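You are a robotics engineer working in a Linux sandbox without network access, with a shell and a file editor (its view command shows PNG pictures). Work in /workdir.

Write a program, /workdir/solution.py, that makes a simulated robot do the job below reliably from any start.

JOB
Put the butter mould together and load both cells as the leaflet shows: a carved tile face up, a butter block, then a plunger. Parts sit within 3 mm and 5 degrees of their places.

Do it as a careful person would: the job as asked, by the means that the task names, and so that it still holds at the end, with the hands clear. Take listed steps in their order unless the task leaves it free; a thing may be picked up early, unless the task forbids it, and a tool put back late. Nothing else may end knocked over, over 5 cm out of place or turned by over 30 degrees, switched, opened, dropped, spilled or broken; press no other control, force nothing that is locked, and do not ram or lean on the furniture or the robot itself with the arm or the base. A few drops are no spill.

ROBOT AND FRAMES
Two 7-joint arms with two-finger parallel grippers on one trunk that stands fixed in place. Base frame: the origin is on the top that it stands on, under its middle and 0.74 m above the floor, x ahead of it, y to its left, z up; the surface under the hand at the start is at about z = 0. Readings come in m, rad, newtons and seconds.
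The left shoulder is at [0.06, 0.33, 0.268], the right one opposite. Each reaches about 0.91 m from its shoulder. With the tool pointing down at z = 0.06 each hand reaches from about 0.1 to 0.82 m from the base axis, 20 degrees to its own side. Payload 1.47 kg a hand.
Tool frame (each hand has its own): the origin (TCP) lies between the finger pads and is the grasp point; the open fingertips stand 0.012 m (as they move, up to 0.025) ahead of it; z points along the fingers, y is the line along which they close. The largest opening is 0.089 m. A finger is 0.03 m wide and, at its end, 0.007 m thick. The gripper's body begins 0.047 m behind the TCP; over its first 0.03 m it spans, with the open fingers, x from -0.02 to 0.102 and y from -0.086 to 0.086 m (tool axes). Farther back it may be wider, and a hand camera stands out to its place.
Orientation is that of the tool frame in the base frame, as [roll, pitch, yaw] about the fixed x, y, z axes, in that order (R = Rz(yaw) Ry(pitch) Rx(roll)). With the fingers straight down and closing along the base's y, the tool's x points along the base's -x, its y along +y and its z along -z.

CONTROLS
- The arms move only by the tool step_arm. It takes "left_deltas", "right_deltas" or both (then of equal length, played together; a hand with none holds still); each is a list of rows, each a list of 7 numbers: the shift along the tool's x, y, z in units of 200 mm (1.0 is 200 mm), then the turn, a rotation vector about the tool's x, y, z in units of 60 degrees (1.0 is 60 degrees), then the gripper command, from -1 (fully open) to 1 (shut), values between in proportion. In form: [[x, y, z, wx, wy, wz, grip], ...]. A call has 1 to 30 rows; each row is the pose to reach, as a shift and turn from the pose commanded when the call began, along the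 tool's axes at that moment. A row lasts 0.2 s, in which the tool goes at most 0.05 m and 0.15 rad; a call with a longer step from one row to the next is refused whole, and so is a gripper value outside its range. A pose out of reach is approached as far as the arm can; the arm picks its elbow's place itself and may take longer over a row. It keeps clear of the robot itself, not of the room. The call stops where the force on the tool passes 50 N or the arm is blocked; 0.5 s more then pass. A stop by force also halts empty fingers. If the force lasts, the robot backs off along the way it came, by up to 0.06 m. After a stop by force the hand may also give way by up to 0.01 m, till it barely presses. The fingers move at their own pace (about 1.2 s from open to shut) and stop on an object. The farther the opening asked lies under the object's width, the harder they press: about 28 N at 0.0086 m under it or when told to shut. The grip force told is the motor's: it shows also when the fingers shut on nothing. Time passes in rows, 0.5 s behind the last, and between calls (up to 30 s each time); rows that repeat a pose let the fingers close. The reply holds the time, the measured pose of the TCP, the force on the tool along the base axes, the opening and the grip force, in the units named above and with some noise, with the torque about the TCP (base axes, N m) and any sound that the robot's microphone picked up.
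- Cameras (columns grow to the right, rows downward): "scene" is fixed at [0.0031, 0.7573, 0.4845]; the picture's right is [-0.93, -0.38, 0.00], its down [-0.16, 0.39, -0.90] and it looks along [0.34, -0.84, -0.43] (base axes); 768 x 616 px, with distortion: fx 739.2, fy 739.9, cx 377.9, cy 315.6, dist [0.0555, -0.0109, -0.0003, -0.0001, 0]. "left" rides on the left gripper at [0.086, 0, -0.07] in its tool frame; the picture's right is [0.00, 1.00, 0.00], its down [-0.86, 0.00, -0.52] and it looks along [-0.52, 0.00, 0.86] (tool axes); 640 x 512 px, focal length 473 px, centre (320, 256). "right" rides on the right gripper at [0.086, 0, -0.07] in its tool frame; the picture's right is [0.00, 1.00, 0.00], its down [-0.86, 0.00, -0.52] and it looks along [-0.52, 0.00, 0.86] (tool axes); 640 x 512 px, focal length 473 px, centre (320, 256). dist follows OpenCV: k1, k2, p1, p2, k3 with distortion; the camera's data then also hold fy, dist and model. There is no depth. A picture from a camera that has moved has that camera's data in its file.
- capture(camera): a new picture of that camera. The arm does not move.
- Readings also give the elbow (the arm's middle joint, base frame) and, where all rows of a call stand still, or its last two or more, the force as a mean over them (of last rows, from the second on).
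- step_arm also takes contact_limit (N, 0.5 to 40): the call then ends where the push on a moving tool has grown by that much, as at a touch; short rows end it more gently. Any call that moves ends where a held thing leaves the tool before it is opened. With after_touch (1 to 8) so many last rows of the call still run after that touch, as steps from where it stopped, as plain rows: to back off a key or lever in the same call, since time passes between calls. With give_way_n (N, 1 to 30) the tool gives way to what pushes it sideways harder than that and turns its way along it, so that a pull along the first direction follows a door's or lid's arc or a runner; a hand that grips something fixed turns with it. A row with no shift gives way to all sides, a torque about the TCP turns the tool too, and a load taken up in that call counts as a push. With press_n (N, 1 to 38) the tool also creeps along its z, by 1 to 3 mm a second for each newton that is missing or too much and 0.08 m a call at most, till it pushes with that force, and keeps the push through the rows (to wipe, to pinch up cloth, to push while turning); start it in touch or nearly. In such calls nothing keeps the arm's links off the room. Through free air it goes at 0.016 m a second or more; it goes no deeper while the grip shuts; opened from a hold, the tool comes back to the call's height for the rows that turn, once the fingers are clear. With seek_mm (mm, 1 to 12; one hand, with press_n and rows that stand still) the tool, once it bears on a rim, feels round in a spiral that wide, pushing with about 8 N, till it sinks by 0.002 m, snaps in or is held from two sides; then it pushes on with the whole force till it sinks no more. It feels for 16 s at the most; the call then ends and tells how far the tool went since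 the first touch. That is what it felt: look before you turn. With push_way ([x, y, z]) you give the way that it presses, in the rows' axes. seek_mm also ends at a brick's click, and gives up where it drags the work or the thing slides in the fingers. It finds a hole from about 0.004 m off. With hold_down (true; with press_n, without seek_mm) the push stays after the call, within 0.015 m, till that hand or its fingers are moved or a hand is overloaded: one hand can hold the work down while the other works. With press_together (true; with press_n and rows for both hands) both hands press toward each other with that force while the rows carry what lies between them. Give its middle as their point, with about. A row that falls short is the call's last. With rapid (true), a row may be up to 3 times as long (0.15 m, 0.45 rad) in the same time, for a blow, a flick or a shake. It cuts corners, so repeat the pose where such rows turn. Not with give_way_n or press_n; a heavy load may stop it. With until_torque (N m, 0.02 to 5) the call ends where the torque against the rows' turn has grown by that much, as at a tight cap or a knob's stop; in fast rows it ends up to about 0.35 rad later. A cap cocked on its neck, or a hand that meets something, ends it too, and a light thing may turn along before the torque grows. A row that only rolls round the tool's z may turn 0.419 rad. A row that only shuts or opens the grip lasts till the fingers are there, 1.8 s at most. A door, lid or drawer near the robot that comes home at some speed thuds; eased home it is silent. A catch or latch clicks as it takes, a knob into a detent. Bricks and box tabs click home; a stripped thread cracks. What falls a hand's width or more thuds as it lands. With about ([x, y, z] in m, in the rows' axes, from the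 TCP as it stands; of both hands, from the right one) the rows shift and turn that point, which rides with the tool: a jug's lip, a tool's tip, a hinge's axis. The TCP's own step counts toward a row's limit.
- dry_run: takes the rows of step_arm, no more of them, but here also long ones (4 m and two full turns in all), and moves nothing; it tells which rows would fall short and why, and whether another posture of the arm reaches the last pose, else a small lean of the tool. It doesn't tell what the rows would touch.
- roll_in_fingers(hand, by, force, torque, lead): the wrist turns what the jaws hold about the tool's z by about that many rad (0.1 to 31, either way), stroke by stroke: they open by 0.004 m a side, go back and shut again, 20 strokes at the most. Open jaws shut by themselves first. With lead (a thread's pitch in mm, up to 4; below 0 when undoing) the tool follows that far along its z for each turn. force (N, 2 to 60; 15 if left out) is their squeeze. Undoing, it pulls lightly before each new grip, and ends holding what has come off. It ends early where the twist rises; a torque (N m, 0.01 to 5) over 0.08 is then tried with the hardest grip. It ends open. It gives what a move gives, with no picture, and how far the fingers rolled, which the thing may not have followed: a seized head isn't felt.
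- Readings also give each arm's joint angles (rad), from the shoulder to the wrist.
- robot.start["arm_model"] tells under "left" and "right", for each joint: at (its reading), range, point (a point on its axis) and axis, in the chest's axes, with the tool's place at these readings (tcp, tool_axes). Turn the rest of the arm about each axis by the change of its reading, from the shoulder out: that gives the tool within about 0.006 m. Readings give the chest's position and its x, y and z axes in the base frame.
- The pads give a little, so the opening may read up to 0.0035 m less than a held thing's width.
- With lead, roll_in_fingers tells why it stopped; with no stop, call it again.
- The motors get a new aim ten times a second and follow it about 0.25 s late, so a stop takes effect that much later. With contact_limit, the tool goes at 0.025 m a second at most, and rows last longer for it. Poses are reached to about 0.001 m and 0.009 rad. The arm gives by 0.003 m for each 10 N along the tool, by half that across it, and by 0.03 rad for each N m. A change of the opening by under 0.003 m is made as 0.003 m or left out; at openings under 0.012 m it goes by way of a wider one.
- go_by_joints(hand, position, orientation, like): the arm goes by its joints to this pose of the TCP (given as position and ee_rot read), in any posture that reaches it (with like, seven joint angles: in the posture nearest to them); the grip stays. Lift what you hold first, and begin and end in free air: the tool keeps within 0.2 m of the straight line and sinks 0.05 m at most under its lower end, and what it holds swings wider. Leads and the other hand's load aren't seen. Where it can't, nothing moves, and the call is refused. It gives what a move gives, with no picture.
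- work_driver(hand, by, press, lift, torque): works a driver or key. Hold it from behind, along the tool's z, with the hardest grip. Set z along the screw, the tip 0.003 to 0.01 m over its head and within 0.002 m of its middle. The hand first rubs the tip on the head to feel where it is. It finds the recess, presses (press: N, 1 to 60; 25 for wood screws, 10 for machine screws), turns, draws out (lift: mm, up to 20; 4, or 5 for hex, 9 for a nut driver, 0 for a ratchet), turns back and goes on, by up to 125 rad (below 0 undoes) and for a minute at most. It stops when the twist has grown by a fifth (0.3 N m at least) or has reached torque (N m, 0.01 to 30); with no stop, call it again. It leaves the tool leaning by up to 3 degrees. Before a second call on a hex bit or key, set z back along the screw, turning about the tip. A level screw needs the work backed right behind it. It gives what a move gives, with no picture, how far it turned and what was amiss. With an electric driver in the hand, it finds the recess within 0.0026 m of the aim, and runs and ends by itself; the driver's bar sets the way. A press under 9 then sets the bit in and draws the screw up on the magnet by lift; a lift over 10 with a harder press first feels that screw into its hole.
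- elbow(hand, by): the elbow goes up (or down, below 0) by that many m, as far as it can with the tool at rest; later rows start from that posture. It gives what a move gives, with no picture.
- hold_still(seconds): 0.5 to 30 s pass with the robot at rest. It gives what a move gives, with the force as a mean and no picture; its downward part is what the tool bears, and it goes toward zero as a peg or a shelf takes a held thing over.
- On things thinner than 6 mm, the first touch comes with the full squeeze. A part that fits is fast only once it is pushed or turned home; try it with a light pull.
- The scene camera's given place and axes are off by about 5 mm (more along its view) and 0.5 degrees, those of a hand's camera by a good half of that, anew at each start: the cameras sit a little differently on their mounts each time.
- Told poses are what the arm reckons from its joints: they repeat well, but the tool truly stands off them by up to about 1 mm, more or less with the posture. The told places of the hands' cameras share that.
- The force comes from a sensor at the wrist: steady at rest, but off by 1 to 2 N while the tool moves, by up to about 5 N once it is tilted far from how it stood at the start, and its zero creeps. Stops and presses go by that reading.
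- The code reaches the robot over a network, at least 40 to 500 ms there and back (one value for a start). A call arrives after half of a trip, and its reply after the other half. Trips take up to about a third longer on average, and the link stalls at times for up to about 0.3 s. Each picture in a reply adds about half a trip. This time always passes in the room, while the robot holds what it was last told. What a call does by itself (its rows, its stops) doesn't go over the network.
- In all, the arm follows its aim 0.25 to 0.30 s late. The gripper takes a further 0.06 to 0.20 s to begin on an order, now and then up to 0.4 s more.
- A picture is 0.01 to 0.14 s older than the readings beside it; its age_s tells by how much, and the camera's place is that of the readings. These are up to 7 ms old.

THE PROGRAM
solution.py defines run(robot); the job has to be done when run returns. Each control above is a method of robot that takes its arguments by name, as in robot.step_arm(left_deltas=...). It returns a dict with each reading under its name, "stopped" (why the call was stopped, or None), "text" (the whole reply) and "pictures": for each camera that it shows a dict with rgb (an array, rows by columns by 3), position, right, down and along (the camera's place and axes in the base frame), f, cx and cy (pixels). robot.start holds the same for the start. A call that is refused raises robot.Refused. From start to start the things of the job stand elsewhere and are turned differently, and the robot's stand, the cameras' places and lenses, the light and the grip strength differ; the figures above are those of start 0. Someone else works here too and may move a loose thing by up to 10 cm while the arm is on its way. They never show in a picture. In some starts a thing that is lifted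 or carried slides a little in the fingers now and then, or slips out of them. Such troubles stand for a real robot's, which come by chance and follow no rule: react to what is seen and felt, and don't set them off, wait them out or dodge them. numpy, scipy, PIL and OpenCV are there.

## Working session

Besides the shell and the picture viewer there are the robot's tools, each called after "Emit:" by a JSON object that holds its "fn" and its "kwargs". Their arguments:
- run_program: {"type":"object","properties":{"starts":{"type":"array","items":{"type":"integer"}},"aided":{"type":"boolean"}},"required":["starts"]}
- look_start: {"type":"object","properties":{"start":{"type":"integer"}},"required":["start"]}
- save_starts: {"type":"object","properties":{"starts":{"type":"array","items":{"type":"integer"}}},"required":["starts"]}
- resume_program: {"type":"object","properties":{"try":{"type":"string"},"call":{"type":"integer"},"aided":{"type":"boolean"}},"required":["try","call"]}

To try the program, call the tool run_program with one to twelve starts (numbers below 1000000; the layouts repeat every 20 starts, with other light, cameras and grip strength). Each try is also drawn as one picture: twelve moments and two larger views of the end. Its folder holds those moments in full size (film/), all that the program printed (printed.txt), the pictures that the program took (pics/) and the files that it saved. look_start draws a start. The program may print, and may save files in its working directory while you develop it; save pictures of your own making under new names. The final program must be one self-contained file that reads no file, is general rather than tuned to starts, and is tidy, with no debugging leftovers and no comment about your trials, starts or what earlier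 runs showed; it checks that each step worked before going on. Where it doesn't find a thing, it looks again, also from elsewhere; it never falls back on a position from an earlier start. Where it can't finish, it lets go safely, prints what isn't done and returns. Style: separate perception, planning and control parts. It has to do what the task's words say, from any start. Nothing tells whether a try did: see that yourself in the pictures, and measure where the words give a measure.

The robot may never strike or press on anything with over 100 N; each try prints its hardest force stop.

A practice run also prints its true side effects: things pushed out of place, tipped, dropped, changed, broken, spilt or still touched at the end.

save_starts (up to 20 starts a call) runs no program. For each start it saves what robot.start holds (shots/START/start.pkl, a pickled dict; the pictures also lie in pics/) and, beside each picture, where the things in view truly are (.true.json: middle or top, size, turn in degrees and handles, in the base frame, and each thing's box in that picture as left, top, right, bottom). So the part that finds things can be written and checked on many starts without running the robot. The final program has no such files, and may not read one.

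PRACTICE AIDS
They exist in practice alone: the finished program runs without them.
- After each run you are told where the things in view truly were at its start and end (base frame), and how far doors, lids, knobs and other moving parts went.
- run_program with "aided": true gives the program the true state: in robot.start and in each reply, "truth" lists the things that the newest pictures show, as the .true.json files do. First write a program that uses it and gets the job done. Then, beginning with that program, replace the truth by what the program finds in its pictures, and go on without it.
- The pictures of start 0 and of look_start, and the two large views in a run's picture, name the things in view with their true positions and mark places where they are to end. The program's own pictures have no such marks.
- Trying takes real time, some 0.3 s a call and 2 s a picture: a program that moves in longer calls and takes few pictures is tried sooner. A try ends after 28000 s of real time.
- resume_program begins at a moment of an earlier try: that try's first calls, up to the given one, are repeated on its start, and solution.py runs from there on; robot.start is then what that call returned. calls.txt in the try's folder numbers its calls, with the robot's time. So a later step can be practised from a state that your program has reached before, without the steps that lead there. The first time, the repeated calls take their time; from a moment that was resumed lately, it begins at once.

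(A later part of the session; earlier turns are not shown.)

```bash
cd /workdir; cat src/30_perception.py
```

```text
# ---------------------------------------------------------------- perception

def camera_pose(data):
    axes = np.array([data["right"], data["down"], data["along"]], float).T
    return make_pose(1000 * np.array(data["position"]), Rotation.from_matrix(axes).as_matrix())


def chroma(rgb):
    """Hue-like and saturation-like coordinates that do not change with brightness."""
    logs = np.log(rgb + 8.0)
    return np.stack([logs[..., 0] - logs[..., 1], logs[..., 1] - logs[..., 2]], -1)


class Camera:
    """A hand's camera: its place on the tool as told and as calibrated, and its colour cast."""

    def __init__(self, data, tool):
        self.told_mount = inverse(tool) @ camera_pose(data)
        self.mount = self.told_mount
        self.cast = np.zeros(2)

    def colour_match(self, shape, rgb):
        """How like a shape's colour these are, from 0 to 1; glare makes a colour paler, shade deeper."""
        colours = chroma(rgb) - self.cast
        depth = np.clip(colours @ shape.colour / (shape.colour @ shape.colour), 0.7, 1.2)
        return np.exp(-((colours - depth[..., None] * shape.colour) ** 2).sum(-1) / (2 * 0.1 ** 2))


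class Picture:
    """One picture of a hand's camera, with the pose and opening of the hand that took it."""

    def __init__(self, data, camera, opening):
        self.camera, self.opening = camera, opening
        self.tool = camera_pose(data) @ inverse(camera.told_mount)
        self.focal = data["f"]
        self.centre = np.array([data["cx"], data["cy"]]) - 0.5
        self.image = cv2.GaussianBlur(np.asarray(data["rgb"], np.float32), (0, 0), 0.7)
        self.size = np.array(self.image.shape[1::-1])

    @property
    def pose(self):
        return self.tool @ self.camera.mount

    def project(self, points):
        seen = apply(inverse(self.pose), points)
        return seen[..., :2] / np.maximum(seen[..., 2:], 1.0) * self.focal + self.centre

    def on_plane(self, pixels, height):
        rays = np.c_[(pixels - self.centre) / self.focal, np.ones(len(pixels))] @ self.pose[:3, :3].T
        eye = self.pose[:3, 3]
        return eye + rays * ((height - eye[2]) / np.minimum(rays[:, 2], -0.3))[:, None]

    def sample(self, pixels, image=None, interpolation=cv2.INTER_LINEAR):
        grid = np.ascontiguousarray(pixels, np.float32).reshape(len(pixels), -1, 2)
        values = cv2.remap(self.image if image is None else image, grid, None, interpolation,
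                           borderMode=cv2.BORDER_REPLICATE)
        return values.reshape(*pixels.shape[:-1], -1)

    def shows(self, points, others=()):
        """Which points lie in the frame and are hidden neither by the fingers nor by the other things."""
        pixels = self.project(points)
        clear = ((pixels > 6) & (pixels < self.size - 7)).all(1)
        screens = [(self.tool, finger_boxes(self.opening), 1.0)]
        screens += [(other.pose, other.shape.boxes, 0.5) for other in others]
        for pose, boxes, margin in screens:
            if clear.any():
                local = inverse(pose)
                clear[clear] = ~rays_hit(apply(local, self.pose[:3, 3]), apply(local, points[clear]), boxes, margin)
        return clear

    def visible_edges(self, shape, pose, others):
        """The edge pieces in sight, without those that stand on something, where shade blurs them."""
        points = apply(pose, shape.points)
        clear = self.shows(points, others)
        eye = apply(inverse(pose), self.pose[:3, 3])
        clear &= ~rays_hit(eye, shape.points, shape.boxes, -0.05)
        clear &= points[:, 2] > TRAY_FLOOR + 3
        return np.flatnonzero(clear)

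    def find_edges(self, points, spans, reach, softness):
        """For each edge piece, the likeliest step in colour across it: offset, normal and contrast.

        Softness, at least 1, is the width in pixels over which a piece's step is spread.
        """
        pixels = self.project(points)
        along = self.project(points + spans) - pixels
        normals = along[:, ::-1] * [-1, 1] / (np.linalg.norm(along, axis=1, keepdims=True) + 1e-9)
        offsets = softness[:, None] * np.arange(-reach - 1, reach + 1.01, 0.5)
        across = offsets[:, :, None] + (softness[:, None, None] - 1) * np.array([0, 2, -3, 1, -2, 3, -1]) / 2.5
        grid = (pixels[:, None, None] + normals[:, None, None] * across[..., None]
                + along[:, None, None] * np.linspace(-0.85, 0.85, 7)[:, None])
        profiles = self.sample(grid, interpolation=cv2.INTER_CUBIC).mean(2)
        steps = np.linalg.norm(profiles[:, 2:] - profiles[:, :-2], axis=2)
        before, here, after, offsets = steps[:, :-2], steps[:, 1:-1], steps[:, 2:], offsets[:, 2:-2]
        nearness = np.exp(-(offsets / (reach + softness[:, None] - 1)) ** 2)
        merit = (here > before) * (here >= after) * np.minimum(here, 20) * nearness * (nearness > 0.1)
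        best = np.arange(len(points)), merit.argmax(1)
        before, here, after = before[best], here[best], after[best]
        finer = np.clip(0.25 * (before - after) / np.minimum(before - 2 * here + after, -1e-6), -0.25, 0.25)
        return offsets[best] + softness * finer, normals, here * (merit[best] > 0)

    def colour_of(self, shape, pose, others=()):
        """The median colour where the picture shows the thing, or None."""
        points = apply(pose, shape.inner)
        points = points[points[:, 2] > points[:, 2].max() - 1.5]
        points = points[self.shows(points, others)]
        return np.median(self.sample(self.project(points)), 0) if len(points) > 3 else None


class Fit:
    """A fitted pose with the share of its edges in sight that the pictures bear out.

    In support each piece of edge counts alike; in outline_support short edges count for more.
    """

    def __init__(self, pose, support=0.0, outline_support=0.0, count=0):
        self.pose, self.support, self.outline_support, self.count = pose, support, outline_support, count


def fit_pose(pictures, shape, pose, others, frame, spread, reaches=(5, 3, 2, 2), prior=None, calibrate=False):
    """Fits a shape's edges to the pictures.

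    The pose may leave the prior by about spread, a twist in the axes of frame.
    With calibrate, the mount of the pictures' camera is fitted along with it.
    """
    prior = pose if prior is None else prior
    camera, local = pictures[0].camera, inverse(frame)
    mount_spread = np.r_[[3.0] * 3, [rad(0.35)] * 3] if calibrate else np.full(6, 1e-9)
    stiffness = 1 / np.r_[spread, mount_spread] ** 2
    for reach in reaches:
        rows, offsets, contrasts, shares, blurs = [], [], [], [], []
        for picture in pictures:
            index = picture.visible_edges(shape, pose, others)
            if len(index) == 0:
                continue
            points, crease = shape.outline(apply(inverse(pose), picture.pose[:3, 3]), index)
            points = apply(pose, points)
            seen = apply(inverse(picture.pose), points)
            scale = picture.focal / seen[:, 2]
            softness = np.clip(0.55 * shape.rounding * scale * crease, 1, 6)
            offset, normal, contrast = picture.find_edges(points, shape.spans[index] @ pose[:3, :3].T, reach, softness)
            pull = scale[:, None] * np.c_[normal, -(normal * seen[:, :2]).sum(1) / seen[:, 2]]
            turned = pull @ (local @ picture.pose)[:3, :3].T
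            rows.append(np.c_[turned, np.cross(apply(local, points), turned), -pull, -np.cross(seen, pull)])
            shares.append(np.bincount(shape.edge_of[index])[shape.edge_of[index]])
            blurs.append(np.hypot(0.2, scale * (0.06 + shape.rounding * (0.07 + 0.2 * crease))))
            offsets.append(offset)
            contrasts.append(contrast)
        if sum(map(len, offsets)) < 6:
            return Fit(pose)
        rows, offsets, contrasts, shares, blurs = map(np.concatenate, (rows, offsets, contrasts, shares, blurs))
        weights = np.clip((contrasts - 2) / 10, 0, 1) / (0.16 + shares * blurs ** 2)
        tolerances = 0.5 + 2 * blurs
        away = np.r_[to_twist(local @ pose @ inverse(prior) @ frame), np.zeros(6)]
        if calibrate:
            away[6:] = to_twist(inverse(camera.told_mount) @ camera.mount)
        step = np.zeros(12)
        for width in (reach, reach / 2, reach / 4, reach / 4):
            misses = (offsets - rows @ step) / np.maximum(width, 0.6 * tolerances)
            trust = weights / (1 + misses ** 2) ** 2
            step = np.linalg.solve(rows.T @ (rows * trust[:, None]) + np.diag(stiffness),
                                   rows.T @ (trust * offsets) - stiffness * away)
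        pose = frame @ from_twist(step[:6]) @ local @ pose
        if calibrate:
            camera.mount = camera.mount @ from_twist(step[6:])
    agrees = (np.abs(offsets - rows @ step) < tolerances) * np.clip((contrasts - 2) / 5, 0, 1)
    return Fit(pose, float(agrees.mean()), float(np.average(agrees, weights=shares ** -0.7)), len(offsets))


def fit_resting(pictures, shape, pose, others, play=8.0, **options):
    """Fits a thing that stands on something level: it may have slid and turned, but hardly tilted."""
    spread = [play, play, 2.0, rad(0.05), rad(0.05), rad(play)]
    return fit_pose(pictures, shape, pose, others, shift(*apply(pose, shape.centre)), spread, **options)


def edge_field(image, faint):
    """Edge directions as doubled angles, so that light-to-dark and dark-to-light agree."""
    gx, gy = (cv2.Sobel(image, cv2.CV_32F, dx, 1 - dx, scale=0.125) for dx in (1, 0))
    xx, xy, yy = (gx * gx).sum(2), (gx * gy).sum(2), (gy * gy).sum(2)
    return np.dstack([xx - yy, 2 * xy]) / (xx + yy + faint ** 2)[..., None]


def sweep_plane(picture, shape, floor, most, cell=1.5):
    """Poses at which the outline and colour of an upright shape's top face show in the picture."""
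    points, spans = shape.points + [0, 0, floor], shape.spans
    height = points[np.abs(spans[:, 2]) < 1e-6, 2].max()
    top = (points[:, 2] > height - 1) & (np.abs(spans[:, 2]) < 1e-6)
    points, lengthwise = points[top, :2], np.abs(spans[top, 0]) > 1e-6
    every = max(1, len(points) // 45)
    points, lengthwise = points[::every], lengthwise[::every]
    face = shape.inner + [0, 0, floor]
    face = face[np.abs(face[:, 2] - height + 2) < 1.5, :2]
    face = face[np.linspace(0, len(face) - 1, 15).astype(int)]

    corners = picture.on_plane(np.array([[0, 0], [1, 0], [0, 1], [1, 1]]) * picture.size, height)[:, :2]
    low = np.maximum(corners.min(0), picture.pose[:2, 3] - 380)
    high = np.minimum(corners.max(0), picture.pose[:2, 3] + 380)
    xs, ys = np.meshgrid(np.arange(low[0], high[0], cell), np.arange(low[1], high[1], cell))
    pixels = picture.project(np.dstack([xs, ys, np.full_like(xs, height)]))
    framed = ((pixels > 2) & (pixels < picture.size - 3)).all(2)
    plan = picture.sample(pixels)
    margin = int(shape.radius / cell) + 2
    field = cv2.GaussianBlur(edge_field(plan, 3.0), (0, 0), 0.8) * framed[..., None]
    field = np.pad(field, [(margin, margin), (margin, margin), (0, 0)])
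    colour = np.pad(picture.camera.colour_match(shape, plan) * framed, margin).astype(np.float32)

    def gather(image, offsets, signs):
        total = np.zeros(xs.shape, np.float32)
        for (i, j), sign in zip(np.rint(offsets / cell).astype(int) + margin, signs):
            (np.add if sign else np.subtract)(total, image[j:j + xs.shape[0], i:i + xs.shape[1]], out=total)
        return total / len(offsets)

    best, best_yaw = np.zeros(xs.shape), np.zeros(xs.shape)
    for yaw in np.arange(0, min(shape.symmetry, np.pi), min(4.0 / shape.radius, rad(5))):
        spin = turn(z=yaw)[:2, :2].T
        across = field @ np.float32([np.cos(2 * yaw), np.sin(2 * yaw)])
        score = gather(across, points @ spin, ~lengthwise) * gather(colour, face @ spin, np.ones(len(face)))
        best_yaw[score > best] = yaw
        best = np.maximum(best, score)
    peaks = np.argwhere((best == ndimage.maximum_filter(best, 9)) & (best > 0.15))
    peaks = sorted(map(tuple, peaks), key=lambda p: -best[p])[:most]
    flips = (0, np.pi) if shape.symmetry > np.pi else (0,)
    return [shift(xs[p], ys[p], floor) @ turn(z=best_yaw[p] + flip) for p in peaks for flip in flips]


def sweep_space(pictures, shape, floor, most, cell=2.5, layer=5.0):
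    """Poses at which a shape shows in pictures from above, however it lies or leans on a floor of that height."""
    eyes = np.array([picture.pose[:2, 3] for picture in pictures])
    xs, ys = np.meshgrid(*[np.arange(low - 180, high + 180, cell) for low, high in zip(eyes.min(0), eyes.max(0))])
    margin = int(shape.radius / cell) + 2
    images = [cv2.GaussianBlur(picture.image, (0, 0), 1.2) for picture in pictures]

    @functools.cache
    def slice_at(level):
        edges, colour, views = 0, 0, 0.3
        for picture, image in zip(pictures, images):
            pixels = picture.project(np.dstack([xs, ys, np.full_like(xs, floor + level * layer)]))
            framed = ((pixels > 2) & (pixels < picture.size - 3)).all(2)
            plan = picture.sample(pixels, image)
            edges = edges + framed * (edge_field(plan, 5.0) @ [1, 1j])
            colour = colour + framed * picture.camera.colour_match(shape, plan)
            views = views + framed
        return np.pad(edges / views, margin).astype(np.complex64), np.pad(colour / views, margin).astype(np.float32)

    def gather(kind, points):
        places = np.rint(points / [cell, cell, layer]).astype(int) + [margin, margin, 0]
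        return sum(slice_at(level)[kind][j:j + xs.shape[0], i:i + xs.shape[1]] for i, j, level in places)

    best, best_pose, poses = np.zeros(xs.shape), np.zeros(xs.shape, int), []
    for rest in shape.rests():
        eye = apply(inverse(rest), np.array([0, 0, 400.0]))
        spans = shape.spans @ rest[:3, :3].T
        level = np.abs(spans[:, 2]) < 0.8 * np.linalg.norm(spans, axis=1)
        index = np.flatnonzero(level & ~rays_hit(eye, shape.points, shape.boxes, -0.05)
                               & (apply(rest, shape.points)[:, 2] > 3))
        index = index[np.linspace(0, len(index) - 1, 40).astype(int)]
        ways = np.abs(shape.spans[index]).argmax(1)
        face = shape.body[~rays_hit(eye, shape.body, shape.boxes, -0.05)]
        face = 0.85 * face[np.linspace(0, len(face) - 1, 12).astype(int)] + 0.15 * shape.centre
        for yaw in np.arange(0, 2 * np.pi, min(5.0 / shape.radius, rad(8))):
            pose = turn(z=yaw) @ rest
            points = apply(pose, shape.points[index])
            edges = sum(gather(0, points[ways == k]) * complex(-np.exp(-2j * np.arctan2(pose[1, k], pose[0, k])))
                        for k in set(ways)).real / len(index)
            score = edges * np.sqrt(gather(1, apply(pose, face)) / len(face))
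            best_pose[score > best] = len(poses)
            best = np.maximum(best, score)
            poses.append(pose)
    peaks = np.argwhere((best == ndimage.maximum_filter(best, 3)) & (best > 0.12))
    peaks = sorted(map(tuple, peaks), key=lambda p: -best[p])[:most]
< truncated lines 273-303 >
...own) for other, each in zip(pictures, fits)]
            found.append(Thing(shape, fit.pose, score=np.average(scores, weights=[each.count for each in fits])))
    return found


def likeliest(things, wanted):
    """The best borne out of the things, at most as many of each shape as wanted, no two in one spot."""
    chosen = []
    for thing in sorted(things, key=lambda thing: -thing.score):
        room_for_more = sum(other.shape is thing.shape for other in chosen) < wanted[thing.shape]
        if thing.score > 0.68 and room_for_more and all(overlap(thing, other) < 0.03 for other in chosen):
            chosen.append(thing)
    return chosen


def detect(pictures, wanted, known):
    found = []
    for camera in {picture.camera for picture in pictures}:
        own = [picture for picture in pictures if picture.camera is camera]
        for shape, count in wanted.items():
            found += candidates(own, shape, known, count) if count > 0 else []
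    return likeliest(found, wanted)


def fit_lying(pictures, shape, pose, others, play=8.0, **options):
    """Fits a thing that may lie any way."""
    spread = [play] * 3 + [rad(play)] * 3
    return fit_pose(pictures, shape, pose, others, shift(*apply(pose, shape.centre)), spread, **options)


def detect_fallen(pictures, shape, known, floor, guesses):
    """Things of a shape that two or more of the pictures show lying any way, apart from the known things."""
    found, tried = [], 0
    for pose in [*guesses, *sweep_space(pictures, shape, floor, 200)]:
        taken = known + [thing for thing in found if thing.score > 0.85]
        if tried > 30 or any(overlap(Thing(shape, pose), other) > 0.2 for other in taken):
            continue
        showing = [picture for picture in pictures if picture.shows(apply(pose, shape.points), known).mean() > 0.2]
        for start in lookalikes(shape, pose) if len(showing) > 1 else ():
            tried += 1
            fit = fit_lying(showing, shape, start, known, reaches=(8, 6, 4, 3, 2, 2))
            thing = Thing(shape, shape.turned_over(fit.pose) if shape.reversible and fit.pose[2, 2] < 0 else fit.pose,
                          score=np.median([likeness(picture, shape, fit, known) for picture in showing]))
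            if thing.score > 0.6: print('   fallen?', floor, tried, thing.centre.round(), round(np.degrees(tilt_of(thing.pose))), round(fit.support, 2), round(thing.score, 2), fit.count)  #DBG
            if fit.count > 0.2 * len(shape.points) and all(overlap(thing, other) < 0.08 for other in known):
                found.append(thing)
    return found


def calibrate(pictures):
    """Finds a camera's true mount and colour cast from pictures of the base; gives the base's pose, or None."""
    camera = pictures[0].camera
    camera.mount = camera.told_mount
    rows, places = [], []
    for picture in pictures:
        for thing in detect([picture], {BASE: 1}, []):
            rows.append(np.c_[np.eye(3)[:, :2], -picture.pose[:3, :3]])
            places.append(thing.pose[:3, 3])
            yaw = yaw_of(thing.pose)
    if len(rows) < 3:
        return None
    solution = np.linalg.lstsq(np.vstack(rows), np.concatenate(places), rcond=None)[0]
    camera.mount = camera.mount @ shift(*solution[2:])
    pose = shift(*solution[:2]) @ turn(z=yaw)
    spread = [5, 5, 0.3, rad(0.03), rad(0.03), rad(3)]
    fit = fit_pose(pictures, BASE, pose, [], pose, spread, (6, 4, 3, 2, 2, 2), calibrate=True)
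    print('calibrated', tw(inverse(camera.told_mount) @ camera.mount), round(fit.support, 2), fit.pose[:3, 3].round(1))  #DBG
    if fit.support < 0.85:
        camera.mount = camera.told_mount
        return None
    colours = [picture.colour_of(BASE, fit.pose) for picture in pictures]
    camera.cast = np.median([chroma(colour) for colour in colours if colour is not None], 0) - BASE.colour
    return fit.pose


def edge_scores(picture, shape, poses, blur):
    """A quick measure, for many poses close to the first, of how well a shape's edges lie on the picture's."""
    field = cv2.GaussianBlur(edge_field(picture.image, 3.0), (0, 0), blur)
    eye = apply(inverse(poses[0]), picture.pose[:3, 3])
    index = np.flatnonzero(~rays_hit(eye, shape.points, shape.boxes, -0.05))
    points, _ = shape.outline(eye, index)
    shared = np.bincount(shape.edge_of[index])[shape.edge_of[index]]
    scores = []
    for pose in poses:
        pixels = picture.project(apply(pose, points))
        along = (picture.project(apply(pose, points + shape.spans[index])) - pixels) @ [1, 1j]
        values = picture.sample(pixels, field) @ [1, 1j]
        weights = picture.shows(apply(pose, points)) / np.sqrt(shared)
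        scores.append(-(values * np.exp(-2j * np.angle(along))).real @ weights / (weights.sum() + 3))
    return np.array(scores)


def fit_held(picture, shape, in_hand, others, knocked):
    """Where a held part is in the tool's frame. It may have slid down and, if knocked, turned between the pads."""
    pose = picture.tool @ in_hand
    across = picture.tool[:3, 1]
    axes = np.c_[np.cross(across, -pose[:3, 2]), across, -pose[:3, 2]]
    pads = make_pose(apply(picture.tool, np.array([0, 0, fingertip_reach(picture.opening) - 8])),
                     Rotation.from_matrix(axes).as_matrix())
    roll, yaw = (rad(1), rad(4)) if shape is PLUNGER else (rad(0.15), rad(0.5))
    tight, wide = [0.6, 0.7, 3, roll, rad(0.3), yaw], [4, 0.7, 4, roll, rad(4), yaw]

    def likely_slides(sideways, pitches, count):
        poses = [pads @ shift(x, 0, z) @ turn(y=rad(pitch)) @ inverse(pads) @ pose
                 for x, z, pitch in itertools.product(sideways, range(-6, 23, 2), pitches)]
        return [poses[k] for k in np.argsort(-edge_scores(picture, shape, [pose, *poses], 3.0)[1:])[:count]]

    starts = [(start, tight) for start in [pose, *likely_slides([0], [0], 3)]]
    if knocked:
        starts += [(start, wide) for start in likely_slides(range(-10, 11, 2), range(-18, 19, 3), 6)]
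    fits = [fit_pose([picture], shape, start, others, pads, spread, (9, 6, 4, 3, 3)) for start, spread in starts]

    def merit(fit):
        slide = np.abs(to_twist(inverse(pads) @ fit.pose @ inverse(pose) @ pads))
        return fit.outline_support - min(0.25, 0.04 * slide[0] + 2.5 * slide[4]) - min(0.05, 0.02 * slide[2])

    best = max(fits, key=merit)
    for name, f in (('tight', max(fits[:4], key=merit)), ('wide ', max(fits[4:] or [None], key=lambda f: f and merit(f)))):  #DBG
        if f: print('   held', name, tw(inverse(pads) @ f.pose @ inverse(pose) @ pads), round(f.support, 2), round(f.outline_support, 2), f.count, '*' * (f is best))  #DBG
    best.pose = inverse(picture.tool) @ best.pose
    return best


def shows_carving(picture, pose):
    """Tells whether the upper face of a tile shows a fine pattern."""
    across = np.arange(-19, 19.1, 0.5)
    points = np.stack(np.meshgrid(across, across, [TILE.high[2]]), -1)[:, :, 0]
    shade = np.log(picture.sample(picture.project(apply(pose, points))).sum(2) + 24)
    pattern = np.abs(cv2.GaussianBlur(shade, (0, 0), 1.5) - cv2.GaussianBlur(shade, (0, 0), 5))
    print('   carving', np.median(pattern).round(3), pattern.mean().round(3))  #DBG
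    return np.median(pattern) > 0.016


def locate_butter(picture, seat):
    """The butter's pose in its cell, from right above, or None. Its outline is where yellow turns to brown."""
    outward = np.arange(16, 29.6, 0.2)
    rows, borders = [], []
    for angle, middle in itertools.product(np.arange(4) * np.pi / 2, (-12, 0, 12)):
        strip = np.stack(np.meshgrid(outward, middle + np.arange(-5, 6), [37.5]), -1)[:, :, 0]
        points = apply(seat @ turn(z=angle), strip)
        hue = chroma(picture.sample(picture.project(points)).mean(0))[:, 0]
        brown = hue > hue[:10].mean() + 0.055
        if brown.any() and picture.shows(points[:, -1]).all():
            rows.append([np.cos(angle), np.sin(angle), -middle, 1])
            borders.append(outward[brown.argmax()])
    if len(rows) < 9:
        return None
    x, y, yaw, half = solution = np.linalg.lstsq(rows, borders, rcond=None)[0]
    scatter = np.std(np.array(rows) @ solution - borders)
    print('   butter', solution.round(2), scatter.round(2), len(rows))  #DBG
    return seat @ shift(x, y) @ turn(z=yaw) if abs(half - 24.5) < 2 and scatter < 1 else None


class Scene:
    """What is known of the kit: the base, the parts seated in it and the loose ones."""

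    def __init__(self):
        self.base, self.seated, self.loose = None, [], []

    def things(self, *without):
        return [t for t in [self.base, *self.seated, *self.loose] if t is not None and t not in without]

    def unseated(self):
        return {shape: len(self.free_places(shape)) for shape in LEAFLET}

    def free_places(self, shape):
        return [place for place in LEAFLET[shape] if not any(thing.place is place for thing in self.seated)]

    def mould(self):
        """The base or, once the walls hide much of it, base and frame as one shape; and the other seated parts."""
        frame = [thing for thing in self.seated if thing.shape in (WALL, BOARD, YOKE)]
        if len(frame) < 2:
            return BASE, self.seated
        boxes = [BASE.boxes] + [np.sort(apply(thing.place, thing.shape.boxes), axis=1).round(2) for thing in frame]
        return (Shape("mould", np.vstack(boxes), np.pi, BASE.colour, rounding=0.7, spacing=5.0),
                [thing for thing in self.seated if thing not in frame])

    def same_way_round(self, pose):
        """Of the base's two like ends, each keeps its name."""
        turned = self.base and abs(wrap(yaw_of(pose) - yaw_of(self.base.pose))) > np.pi / 2
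        return pose @ turn(z=np.pi) if turned else pose

    def move_base(self, pose):
        """Moves the base with all that is in it."""
        change = self.same_way_round(pose) @ inverse(self.base.pose)
        for thing in [self.base, *self.seated]:
            thing.pose = change @ thing.pose

    def track_base(self, picture, extra=()):
        """Corrects the mould's pose by a picture; tells whether the picture shows it about there."""
        shape, contents = self.mould()
        level = shift(*self.base.pose[:2, 3]) @ turn(z=yaw_of(self.base.pose))
        spread = [3, 3, 0.5, rad(0.03), rad(0.03), rad(2)]
        fit = fit_pose([picture], shape, level, [*contents, *extra], level, spread, (8, 5, 3, 2, 2))
        print('   base', tw(inverse(self.base.pose) @ fit.pose), round(fit.support, 2), fit.count)  #DBG
        if fit.support > 0.5:
            self.move_base(fit.pose)
        return fit.support > 0.5

    def track_walls(self, picture, extra=()):
        """Corrects where the seated walls stand within the play of their slots."""
        for wall in [t for t in self.seated if t.shape is WALL]:
            prior, spread = self.base.pose @ wall.place, [0.9, 0.4, 0.15, rad(0.4), rad(0.03), rad(0.2)]
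            fit = fit_pose([picture], WALL, wall.pose, [*self.things(wall), *extra], prior, spread, (5, 3, 2, 2), prior)
            print('   wall', tw(inverse(prior) @ fit.pose), round(fit.support, 2), fit.count)  #DBG
            if fit.support > 0.5:
                wall.pose = fit.pose

    def find_base(self, pictures, extra=()):
        """Looks for the mould all over the pictures, by its base and by its walls."""
        shape, contents = self.mould()
        fits = []
        for picture in pictures:
            poses = sweep_plane(picture, BASE, 0.0, 6)
            if shape is not BASE:
                place = next(thing.place for thing in self.seated if thing.shape is WALL)
                poses += [pose @ inverse(place) for pose in sweep_plane(picture, WALL, place[2, 3], 4)]
            for pose in [*map(self.same_way_round, poses), *([self.base.pose] if self.base else [])]:
                hiding = [Thing(t.shape, pose @ inverse(self.base.pose) @ t.pose) for t in contents] + list(extra)
                fit = fit_resting([picture], shape, pose, hiding, reaches=(7, 5, 3, 2))
                if fit.count > 0.15 * len(BASE.points):
                    fits.append((likeness(picture, BASE, fit, hiding) if shape is BASE else fit.support, fit.pose))
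        score, pose = max(fits, key=lambda entry: entry[0], default=(0, None))
        print('find base', np.sort([f[0] for f in fits])[::-1].round(2))  #DBG
        if score > 0.62:
            self.base = self.base or Thing(BASE, pose)
            self.move_base(pose)
        return score > 0.62

    def find_loose(self, pictures):
        """Renews the list of loose parts where the pictures reach."""
        wanted = self.unseated()
        found = detect(pictures, wanted, [self.base, *self.seated])
        unseen = [thing for thing in self.loose
                  if not any(picture.shows(apply(thing.pose, thing.shape.inner)).mean() > 0.8 for picture in pictures)
                  and all(overlap(thing, other) < 0.03 for other in found)]
        self.loose = likeliest(found + unseen, wanted)
        print('loose', [(t.shape.name[-4:], t.pose[:3, 3].round().astype(int).tolist(), round(float(t.score), 2)) for t in self.loose])  #DBG

    def find_fallen(self, pictures, shape):
        """Adds the parts of a shape that have fallen over, onto the mould or into a place of theirs."""
        free = self.free_places(shape)
        known = [thing for thing in self.things() if thing.shape is not shape or thing in self.seated]
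        for floor in (3, 14, 30, 42, 98, 82):
            found = detect_fallen(pictures, shape, known, floor, [self.base.pose @ place for place in free])
            fallen = [thing for thing in found if not thing.upright or thing.pose[2, 3] > 8]
            self.loose = likeliest(self.loose + fallen, self.unseated())
            if sum(thing.shape is shape for thing in self.loose) == len(free):
                break
        for place, thing in itertools.product(free, [thing for thing in self.loose if thing.shape is shape]):
            if is_placed(shape, thing.pose, self.base.pose @ place, 5.0 if shape is BUTTER else 3.0):
                self.loose.remove(thing)
                self.seated.append(Thing(shape, self.base.pose @ place, place))
        print('fallen', [(t.shape.name[-4:], t.centre.round().astype(int).tolist(), round(np.degrees(tilt_of(t.pose))), round(float(t.score), 2)) for t in self.loose if t.shape is shape])  #DBG

    def fit_seated(self, picture, thing):
        """Fits a part at its place in the mould; gives None where the picture does not show it well."""
        spread = [2, 2, 2, rad(2), rad(2), rad(3)]
        fit = fit_pose([picture], thing.shape, thing.pose, self.things(thing), thing.pose, spread, (10, 7, 5, 3, 2))
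        distance, angle = misplacement(thing.shape, fit.pose, self.base.pose @ thing.place)  #DBG
        print('   check', tw(inverse(thing.pose) @ fit.pose), round(fit.support, 2), fit.count, round(distance, 1), round(np.degrees(angle), 1))  #DBG
        return fit.pose if fit.support > 0.65 and fit.count > 12 else None
```

```bash
cd /workdir; sed -n 268,306p src/30_perception.py; cat src/40_planning.py
```

```text
            best_pose[score > best] = len(poses)
            best = np.maximum(best, score)
            poses.append(pose)
    peaks = np.argwhere((best == ndimage.maximum_filter(best, 3)) & (best > 0.12))
    peaks = sorted(map(tuple, peaks), key=lambda p: -best[p])[:most]
    DBG.peaks = [best[p] for p in peaks]  #DBG
    return [shift(xs[p], ys[p], floor) @ poses[best_pose[p]] for p in peaks]


def overlap(a, b):
    """The larger share that one of two things has within the other."""
    if np.linalg.norm(a.centre - b.centre) > a.shape.radius + b.shape.radius:
        return 0.0
    return max((box_distance(apply(inverse(two.pose) @ one.pose, one.shape.inner), two.shape.boxes) < 0).mean()
               for one, two in ((a, b), (b, a)))


def likeness(picture, shape, fit, others):
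    """How well a fit's edges and colour are borne out, from 0 to 1."""
    colour = picture.colour_of(shape, fit.pose, others)
    return fit.support * (0.8 if colour is None else picture.camera.colour_match(shape, colour) ** 0.25)


def candidates(pictures, shape, known, count):
    """Things of a shape that one camera's pictures may show apart from the known things."""
    found = []
    for picture in pictures:
        for pose in sweep_plane(picture, shape, TRAY_FLOOR / 2, 2 * count + 2):
            if any(overlap(Thing(shape, pose), other) > 0.05 for other in known):
                continue
            fit = fit_resting([picture], shape, pose, known, reaches=(7, 5, 3, 2))
            if fit.count < 0.2 * len(shape.points) or likeness(picture, shape, fit, known) < 0.5:
                continue
            fits = [fit if other is picture else fit_resting([other], shape, fit.pose, known, 2, reaches=(4, 2, 2))
                    for other in pictures]
            scores = [likeness(other, shape, each, known) for other, each in zip(pictures, fits)]
            found.append(Thing(shape, fit.pose, score=np.average(scores, weights=[each.count for each in fits])))
    return found



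# ------------------------------------------------------------------ planning

FINGERS_DOWN = turn(y=np.pi)
SHOULDER_HEIGHT, SHOULDER_RADIUS = 268.0, 90.0
WRIST_BEHIND, WRIST_ASIDE = 247.0, 76.0


def hand_pose(position, heading, lean=0.0):
    """The hand pointing down, its camera looking toward the heading, its fingers leaning that way."""
    return shift(*position) @ turn(z=heading) @ turn(y=-lean) @ FINGERS_DOWN


def heading_of(pose):
    return np.arctan2(-pose[0, 1], pose[1, 1])


def viewpoint(camera, target, distance, heading, slant):
    """The hand's pose from which its camera sees the target at that distance and slant."""
    along = camera.mount[:3, 2]
    hand = hand_pose((0, 0, 0), heading, slant - np.arctan2(-along[0], along[2]))
    return shift(*(np.asarray(target) - apply(hand @ camera.mount, np.array([0, 0, distance])))) @ hand


class Linkage:
    """An arm's joints as the robot describes them. From a plain posture the hand gets everywhere along lines."""

    PLAIN = np.array([0.2, 0, 0, 2.1, 0, 1, -1])
    LOW, HIGH = np.array([[-2.2, -1.2, -2.2, 0.1, -2.6, -0.5, -2.8], [2.2, 1.9, 2.2, 3.05, 2.6, 2.9, 2.8]])

    def __init__(self, model):
        self.at, self.points, self.axes = np.array(model["at"]), 1000 * np.array(model["point"]), model["axis"]
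        self.tool = make_pose(1000 * np.array(model["tcp"]), np.transpose(model["tool_axes"]))

    def tool_pose(self, joints):
        pose = shift(z=SHOULDER_HEIGHT)
        for point, rotation in zip(self.points, Rotation.from_rotvec((joints - self.at)[:, None] * self.axes).as_matrix()):
            pose = pose @ make_pose(point - rotation @ point, rotation)
        return pose @ self.tool

    def is_wound_up(self, joints):
        return ((joints < self.LOW) | (joints > self.HIGH))[[0, 1, 2, 4, 5]].any()

    def plain_posture(self, goal):
        """The plainest joint angles that bring the tool to the goal, or None."""
        def misses(joints):
            miss = to_twist(inverse(goal) @ self.tool_pose(joints)) / [100, 100, 100, 1, 1, 1]
            return np.r_[miss, 0.03 * (joints - self.PLAIN)[:6]]

        fits = [optimize.least_squares(misses, np.r_[self.PLAIN[:6], last], bounds=(self.LOW, self.HIGH), max_nfev=30)
                for last in (-2, 0, 2)]
        best = min(fits, key=lambda fit: fit.cost)
        return best.x if np.linalg.norm(best.fun[:6]) < 0.02 else None


class Handling:
    """How a kind of part is gripped and fitted.

    side: the hand whose tray it comes on; depth: how far below its top the fingertips reach;
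    width: its thickness there; gaps: air between part and open finger when picking and when letting go;
    entry, home: heights above its place at which it first meets the mould, and under which it is safely in;
    play: room along x and y there; lowest: height under which the fingertips would meet the mould;
    press: how far under its place it is aimed; squeeze: by how much the opening asked lies under the width;
    setback: grip behind its middle, so that the camera sees both of its ends.
    """

    def __init__(self, side, depth, width, gaps, entry, home, play, lowest=0, press=4, squeeze=10, setback=0):
        self.side, self.depth, self.width, self.gaps = side, depth, width, gaps
        self.entry, self.home, self.play, self.lowest, self.press = entry, home, np.array(play), lowest, press
        self.squeeze, self.setback = squeeze, setback


HANDLING = {
    TILE: Handling("right", depth=12, width=52, gaps=(5.5, 5), entry=4, home=2, play=(1.2, 1.5)),
    WALL: Handling("left", depth=27, width=14, gaps=(8, 6), entry=10, home=4, play=(1.0, 0.5)),
    BOARD: Handling("left", depth=21, width=10, gaps=(9, 6), entry=66, home=4, play=(1.0, 0.7), setback=4),
    YOKE: Handling("left", depth=11, width=16, gaps=(8, 0.7), entry=28, home=5.8, play=(1.2, 0.8), lowest=97),
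    BUTTER: Handling("right", depth=14, width=50, gaps=(5.5, 4), entry=62, home=42, play=(1.0, 1.0), lowest=98.5,
                     squeeze=3.9),
    PLUNGER: Handling("right", depth=21, width=28, gaps=(8, 6), entry=22, home=4, play=(1.1, 1.1), press=0),
}
NUDGES = [(0, 0), (0, 0), (1, 0), (0, 0.9), (-1, 0), (0, -0.9), (0, 0), (1.8, 0), (0, 1.6), (-1.8, 0), (0, -1.6)]


def hand_boxes(opening):
    return np.vstack([finger_boxes(opening), [box((-20, 102), 86, (-77, -47)), box((-40, 125), 60, (-130, -77))]])


@functools.cache
def hand_points(opening):
    boxes = hand_boxes(opening)
    return np.vstack([fill_boxes(boxes[:-2], 6.0), fill_boxes(boxes[-2:], 14.0)])


def clearance(points, things):
    """The least distance of the points from the table and from the things."""
    near = [t for t in things if np.linalg.norm(points[::20] - t.centre, axis=1).min() < t.shape.radius + 40]
    return min([points[:, 2].min()] + [box_distance(apply(inverse(t.pose), points), t.shape.boxes).min() for t in near])


def fingertip_height(hand, opening):
    return apply(hand, hand_points(opening))[:, 2].min()


def strain(arm, hand):
    """How awkward a pose is: the last joint near a stop, or the elbow nearly folded or stretched."""
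    wrist = arm.wrist_for(hand)
    way = apply(hand, np.array([0, 0, -WRIST_BEHIND])) - [*arm.shoulder, SHOULDER_HEIGHT]
    along = way @ hand[:3, 2]
    span = np.hypot(along, np.sqrt(way @ way - along ** 2) - WRIST_ASIDE)
    return (4 * max(0, rad(35) - wrist) + 0.3 * abs(wrist - rad(130)) + 3 * max(0, wrist - rad(290))
            + max(0, 166 - span) / 6 + max(0, span - 590) / 8)


class Grasp:
    """A hand's pose in a part's frame, with the part's width between the pads and a cost for a poor hold."""

    def __init__(self, shape, pose, width, cost, fitting):
        self.pose, self.width, self.cost, self.fitting = pose, width, cost, fitting
        self.opened = min(width + 2 * (HANDLING[shape].gaps[0] if fitting else 4.5), FULL_OPENING - 1)
        self.closed = max(0, width - HANDLING[shape].squeeze)


def fitting_grasps(shape, leans=rad([0, 6, 12, 18, 24, -6, -12, -18]), slides=(0,)):
    """The grasps from above with which a part can be fitted; a leaning hand grips less deep, as a corner leads."""
    handling = HANDLING[shape]
    grasps = []
    for angle, lean, slide in itertools.product(np.arange(0, 6, min(shape.symmetry, np.pi)), leans, slides):
        fingertips = shift(z=shape.high[2] - handling.depth + 11 * abs(np.sin(lean))) @ turn(z=angle)
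        pose = fingertips @ hand_pose((handling.setback + slide, 0, 0), 0, lean) @ shift(z=-fingertip_reach(handling.width))
        grasps.append(Grasp(shape, pose, handling.width, 4 * abs(lean) + abs(slide) / 10, fitting=True))
    return grasps


def lifting_grasps(thing):
    """Grasps on two opposite faces of a fallen part, square to a side that faces upward or with the hand upright."""
    shape, grasps, ways = thing.shape, [], []
    for axes in Rotation.create_group("O").as_matrix():
        down = -thing.pose[2, :3] @ axes
        ways += [axes] if down[2] > 0.69 else []
        if down[2] > 0.69 and abs(down[0]) > 0.2:
            ways.append(axes @ turn(y=np.arctan2(down[0], down[2]))[:3, :3])
    for axes in ways:
        points = fill_boxes(shape.boxes, 2.0) @ axes
        for x, spare in itertools.product(np.arange(points[:, 0].min(), points[:, 0].max(), 6.0), (2, 5)):
            band = points[np.abs(points[:, 0] - x) < 15]
            tip = min(band[:, 2].min() + 22, band[:, 2].max() - spare)
            if tip - band[:, 2].min() < 4.9:
                continue
            held = band[band[:, 2] <= tip]
            low, high = held[:, 1].min(), held[:, 1].max()
            pads = [held[np.abs(held[:, 1] - side) < 0.5, 0] for side in (low, high)]
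            hold = min(pad.max() for pad in pads) - max(pad.min() for pad in pads)
            if high - low < 78 and hold > 7:
                pose = make_pose(rotation=axes) @ shift(x, (low + high) / 2, tip - fingertip_reach(high - low))
                off_centre = abs(x - shape.centre @ axes[:, 0])
                grasps.append(Grasp(shape, pose, high - low, 20 / hold + off_centre / 20 + spare / 4, fitting=False))
    return grasps


def choose_taking_grasp(shape, giving, opening):
    """The fitting grasp that keeps clear of another hand, posed in the part's frame; None if none does."""
    options = []
    for grasp in fitting_grasps(shape, leans=[0], slides=(0, -5, 5, -10, 10) if shape in (WALL, YOKE) else (0,)):
        room = box_distance(apply(inverse(giving) @ grasp.pose, hand_points(grasp.opened)), hand_boxes(opening)).min()
        if room > 3 and giving[:3, 2] @ grasp.pose[:3, 2] < 0.5:
            options.append((grasp.cost - min(room, 12) / 4, grasp))
    return min(options, key=lambda option: option[0], default=(0, None))[1]


def can_be_taken_over(shape, grasp):
    """Tells whether the other hand can take a part out of a grasp; of a plain block, either end may become its top."""
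    ends = [np.eye(4), shape.turned_over(np.eye(4))] if shape.reversible else [np.eye(4)]
    return any(choose_taking_grasp(shape, end @ grasp.pose, grasp.opened) for end in ends)


def meeting_poses(shape, spot, left, right):
    """Poses of a part high over a spot at which two hands, posed in its frame, come at it each from its own side."""
    across = right[:3, 2] - left[:3, 2]
    upward = -(right[:3, 2] + left[:3, 2])
    opposed = np.linalg.norm(upward) < 0.5
    upward = left[:3, 0] if opposed else upward
    rotation = Rotation.align_vectors([[0, 1, 0], [0, 0, 1]], [across, upward])[0].as_matrix()
    return [shift(*spot, 300) @ turn(y=rad(pitch)) @ make_pose(rotation=rotation) @ shift(*-shape.centre)
            for pitch in ((10, 80, -80, 170) if opposed else (0, -20, -40, 20))]


def seatings(shape, place, in_hand):
    """The poses that equal a place by the part's symmetry and leave the fingers closing along its y."""
    poses = [place @ turn(z=angle) for angle in np.arange(0, 2 * np.pi - 0.1, shape.symmetry)]
    return [pose for pose in poses if abs((inverse(place) @ pose @ inverse(in_hand))[1, 1]) > 0.7]


def choose_grasp(arms, thing, place, others):
    """The arm and the grasp with room for the hand and an easy reach at both ends, or None for a part out of reach.

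    A fallen part may need a grasp from which the other hand takes it over.
    """
    shape = thing.shape
    grasps = [grasp for grasp in fitting_grasps(shape) if (thing.pose @ grasp.pose)[2, 2] < -0.69]
    if not thing.upright:
        grasps += [grasp for grasp in lifting_grasps(thing) if can_be_taken_over(shape, grasp)]
    options = []
    for arm, grasp in itertools.product(arms, grasps):
        hand = thing.pose @ grasp.pose
        points = apply(hand, hand_points(grasp.opened))
        cost = strain(arm, hand) + grasp.cost + 12 * (arm.side != HANDLING[shape].side)
        if grasp.fitting:
            cost += min(strain(arm, pose @ grasp.pose) for pose in seatings(shape, place, inverse(grasp.pose)))
        else:
            tips = fingertip_height(hand, grasp.width)
            cost += 6 + 2 * max(0, thing.body[:, 2].min() + 1 - tips) + 0.4 * max(0, TRAY_RAILS - tips)
        for other in arms:
            distance = np.linalg.norm(points[:, :2] - other.shoulder, axis=1).min()
            cost += max(0, SHOULDER_RADIUS + 40 * (other is not arm) - distance) / 5
        cost += 8 * sum(abs(hand[:3, 1] @ tried[:3, 1]) > 0.9 and np.linalg.norm(hand[:2, 3] - tried[:2, 3]) < 20
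                        and hand[2, 3] < tried[2, 3] + 2 for tried in arm.touched)
        cost += 4 * sum(np.linalg.norm(to_twist(inverse(tried) @ hand) / [20, 20, 20, 0.1, 0.1, 0.1]) < 1.4
                        for tried in arm.unreached)
        if cost < 60:
            room = clearance(points, others)
            options.append((cost + 1.5 * max(0, 4 - room) + 3 * max(0, -room), arm, grasp))
    DBG.options = options  #DBG
    DBG.cost = min([option[0] for option in options] + [99])  #DBG
    return min(options, key=lambda option: option[0], default=None)


def approach_of(thing, hand, outward):
    """The way back from a hand's grasping pose that is nearest to outward, and how far along it the fingers are clear."""
    way = outward - (outward @ hand[:3, 1]) * hand[:3, 1]
    way /= np.linalg.norm(way)
    fingers = apply(hand, fill_boxes(finger_boxes(HANDLING[thing.shape].width), 40.0))
    return way, (thing.body @ way).max() - (fingers @ way).min()


def choose_touch(arm, thing, opening):
    """The hand's pose with its fingertips on the middle of a thing's top, as upright as the arm allows."""
    options = []
    for quarter_turns, lean in itertools.product(range(4), rad([0, 6, 12, 18, -6, -12, -18])):
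        hand = thing.pose @ hand_pose((0, 0, 0), quarter_turns * np.pi / 2, lean) @ shift(z=10 - fingertip_reach(opening))
        hand = shift(z=thing.body[:, 2].max() - fingertip_height(hand, opening)) @ hand
        options.append((strain(arm, hand) + 6 * abs(lean), hand))
    return min(options, key=lambda option: option[0])[1]


def seat_for(scene, shape, place):
    """Where a part has to go: boards and yokes follow the walls, which have play in their slots."""
    if shape not in (BOARD, YOKE):
        return scene.base.pose @ place
    walls = [inverse(scene.base.pose) @ t.pose for t in scene.seated if t.shape is WALL]
    low, high = sorted((apply(wall, np.array([place[0, 3] * np.sign(wall[0, 0]), 0, 76])) for wall in walls),
                       key=lambda end: end[1])
    middle, way = (low + high) / 2, high - low
    return scene.base.pose @ shift(middle[0], middle[1], place[2, 3]) @ turn(z=np.arctan2(way[1], way[0]))
```

```bash
cd /workdir; cat src/50_control.py
```

```text
# ------------------------------------------------------------------- control

class Arm:
    """Moves one hand. Rows count from the commanded pose, so an estimate of that is kept."""

    STEP, SWING, ROWS = 40.0, 0.13, 30

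    def __init__(self, robot, side):
        self.robot, self.side = robot, side
        self.sign = 1 if side == "left" else -1
        self.shoulder = np.array([60.0, 330.0 * self.sign])
        self.reading = robot.start
        self.aim, self.aim_weight = self.pose, 1
        self.opening_asked = FULL_OPENING
        self.camera = Camera(robot.start["pictures"][side], self.pose)
        self.linkage = Linkage(robot.start["arm_model"][side])
        self.touched, self.unreached = [], []

    @property
    def pose(self):
        rotation = Rotation.from_euler("xyz", self.reading[self.side + "_ee_rot"]).as_matrix()
        return make_pose(1000 * np.array(self.reading[self.side + "_position"]), rotation)

    @property
    def joints(self):
        return np.array(self.reading[self.side + "_joint angles"])

    @property
    def opening(self):
        return 1000 * self.reading[self.side + "_grip_width"]

    @property
    def force(self):
        return np.array(self.reading[self.side + "_contact_force"])

    @property
    def gripping(self):
        return self.reading[self.side + "_gripper_force"] > 1.2 and self.opening > self.opening_asked + 0.2

    def azimuth(self, position):
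        way = np.asarray(position)[:2] - self.shoulder
        return np.arctan2(way[1], way[0])

    def way_out(self, position, radius):
        """The level shift that puts a position at least that far from the shoulder."""
        way = np.asarray(position)[:2] - self.shoulder
        return way * max(0, radius / np.linalg.norm(way) - 1)

    def wrist_for(self, pose):
        """Turn of the wrist that a pose needs: 0 to 2 pi between the last joint's two stops."""
        return (self.sign * (heading_of(pose) - self.azimuth(pose[:3, 3])) + rad(15)) % (2 * np.pi) - rad(15)

    def wrist_now(self):
        joint = self.joints[6] + np.pi
        return joint + wrap(self.wrist_for(self.pose) - joint)

    def call(self, control, **arguments):
        """Calls one of the robot's controls; tells whether it ran to its end."""
        try:
            self.reading = control(**arguments)
        except self.robot.Refused as refusal:
            print("Refused:", refusal)
            return False
        if self.reading["stopped"]: print('   stopped:', self.reading["stopped"][:95], self.pose[:3, 3].round(1), self.force, round(self.opening, 1))  #DBG
        return not self.reading["stopped"]

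    def lose_aim(self):
        self.aim, self.aim_weight = self.pose, 0

    def play(self, poses, **options):
        """Goes through the poses, one a row; tells whether it came to their end."""
        grip = float(np.clip(1 - 2 * self.opening_asked / FULL_OPENING, -1, 1))
        for first in range(0, len(poses), self.ROWS):
            chunk = poses[first:first + self.ROWS]
            twists = [to_twist(inverse(self.aim) @ pose) for pose in chunk]
            rows = [[*(t[:3] / 200).tolist(), *(t[3:] / rad(60)).tolist(), grip] for t in twists]
            if not self.call(self.robot.step_arm, **{self.side + "_deltas": rows}, **options):
                self.lose_aim()
                return False
            self.aim = chunk[-1]
        return True

    def line(self, goal, step=None, wrist=None):
        """Poses along the straight way to the goal; the wrist keeps between its stops."""
        start = self.aim
        swing = wrap(heading_of(goal) - heading_of(start))
        if wrist is not None:
            rough = (self.sign * (wrist - self.wrist_now())
                     + self.azimuth(goal[:3, 3]) - self.azimuth(start[:3, 3]))
            swing = rough + wrap(swing - rough)
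        lean = Rotation.from_matrix((inverse(turn(z=swing) @ start) @ goal)[:3, :3]).as_rotvec()
        way = goal[:3, 3] - start[:3, 3]
        count = int(max(np.linalg.norm(way) / (step or self.STEP),
                        (abs(swing) + np.linalg.norm(lean)) / self.SWING)) + 1
        return [make_pose(start[:3, 3] + s * way, (turn(z=s * swing) @ start @ turn(*(s * lean)))[:3, :3])
                for s in np.arange(1, count + 1) / count]

    def move(self, goal, step=None, wrist=None):
        """A move through free air; tells whether the goal was reached."""
        for _ in range(2):
            poses = self.line(goal, step, wrist)
            for first in range(0, len(poses), 18):
                last = [goal] if first + 18 >= len(poses) else []
                if not self.play(poses[first:first + 18] + last):
                    return False
            miss = to_twist(inverse(self.aim) @ self.pose)
            if np.linalg.norm(miss[:3]) < 3 and np.linalg.norm(miss[3:]) < rad(1.5):
                self.aim_weight = min(self.aim_weight + 1, 6)
                self.aim = self.aim @ from_twist(miss / self.aim_weight)
                return True
            print('short', self.side, goal[:3, 3].round(), miss.round(2), self.reading[self.side + "_joint angles"])  #DBG
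            self.lose_aim()
        return False

    def travel(self, goal):
        return self.move(goal, wrist=self.wrist_for(goal))

    def rise_to(self, height, step=None):
        return self.aim[2, 3] >= height or self.move(shift(z=height - self.aim[2, 3]) @ self.aim, step)

    def feel(self, goal, step, limit):
        """Goes straight toward the goal in short rows; tells whether it met something."""
        return not self.play(self.line(goal, step), contact_limit=limit)

    def seek(self, force):
        """Bears down on a rim and feels round for the slot beside it."""
        down = (-self.aim[2, :3]).tolist()
        self.play([self.aim] * 3, press_n=force, seek_mm=2.5, push_way=down)
        self.lose_aim()

    def wipe(self, change, force):
        """Presses down lightly and keeps that push while the hand's pose undergoes a change."""
        down = (-self.aim[2, :3]).tolist()
        self.play([self.aim] * 6, press_n=force, push_way=down)
        self.lose_aim()
        goal = change @ self.aim
        self.play(self.line(goal, 0.6) + [goal] * 2, press_n=force, push_way=down)
        self.lose_aim()

    def back_off(self, way=UP):
        self.play([shift(*(distance * way)) @ self.aim for distance in (2, 5, 9, 14, 20, 28, 40, 55, 55)])

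    def is_at(self, goal):
        if np.linalg.norm(self.pose[:3, 3] - goal[:3, 3]) < 3:
            return True
        self.lose_aim()
        return False

    def swing(self, goal, posture):
        angles = Rotation.from_matrix(goal[:3, :3]).as_euler("xyz")
        done = self.call(self.robot.go_by_joints, hand=self.side, position=(goal[:3, 3] / 1000).tolist(),
                         orientation=angles.tolist(), like=posture.tolist())
        print('   swing', self.side, goal[:3, 3].round(), posture.round(2), done, self.joints)  #DBG
        self.lose_aim()
        return done

    def swing_to(self, goal):
        """Goes by its joints to a pose high in the air, if need be in stages; tells whether it got there."""
        posture = self.linkage.plain_posture(goal)
        if posture is None:
            return False
        for share in (0.5, 0.3, 0.5, 0.2, None):
            if self.swing(goal, posture) or share is None:
                break
            between = self.joints + share * (posture - self.joints)
            stage = self.linkage.tool_pose(between)
            stage[:3, 3] = np.clip(stage[:3, 3], (230, -500, 270), (550, 500, 550))
            self.swing(stage, between)
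        return np.linalg.norm(to_twist(inverse(goal) @ self.pose) / [9, 9, 9, 0.1, 0.1, 0.1]) < 1

    def swing_home(self):
        self.swing_to(hand_pose((380, 250 * self.sign, 300), rad(110) * self.sign))

    def untwist(self):
        """Brings an arm that has wound itself up back to a plain posture."""
        if self.linkage.is_wound_up(self.joints):
            print('untwist', self.joints)  #DBG
            self.rise_to(280)
            if self.pose[2, 3] > 225:
                self.swing_home()

    def settle(self, goal, misfit):
        """Comes at the goal anew until the misfit is under 1, as each approach ends a little differently."""
        self.move(goal)
        for attempt in range(14):
            if misfit(self.pose) < 1 + 0.06 * attempt:
                break
            way = 2.4 * attempt
            aside = shift(2 * np.cos(way), 2 * np.sin(way), 2) @ goal @ turn(z=rad(1.1) * np.cos(1.7 * way))
            self.play([aside])
            self.move(goal)
        print('   settled', attempt, round(misfit(self.pose), 2))  #DBG

    def set_opening(self, opening):
        self.opening_asked = opening
        self.play([self.aim] * 2)

    def picture(self):
        data = self.robot.capture(camera=self.side)
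        DBG.picture(self, data)  #DBG
        return Picture(data["pictures"][self.side], self.camera, self.opening)
```

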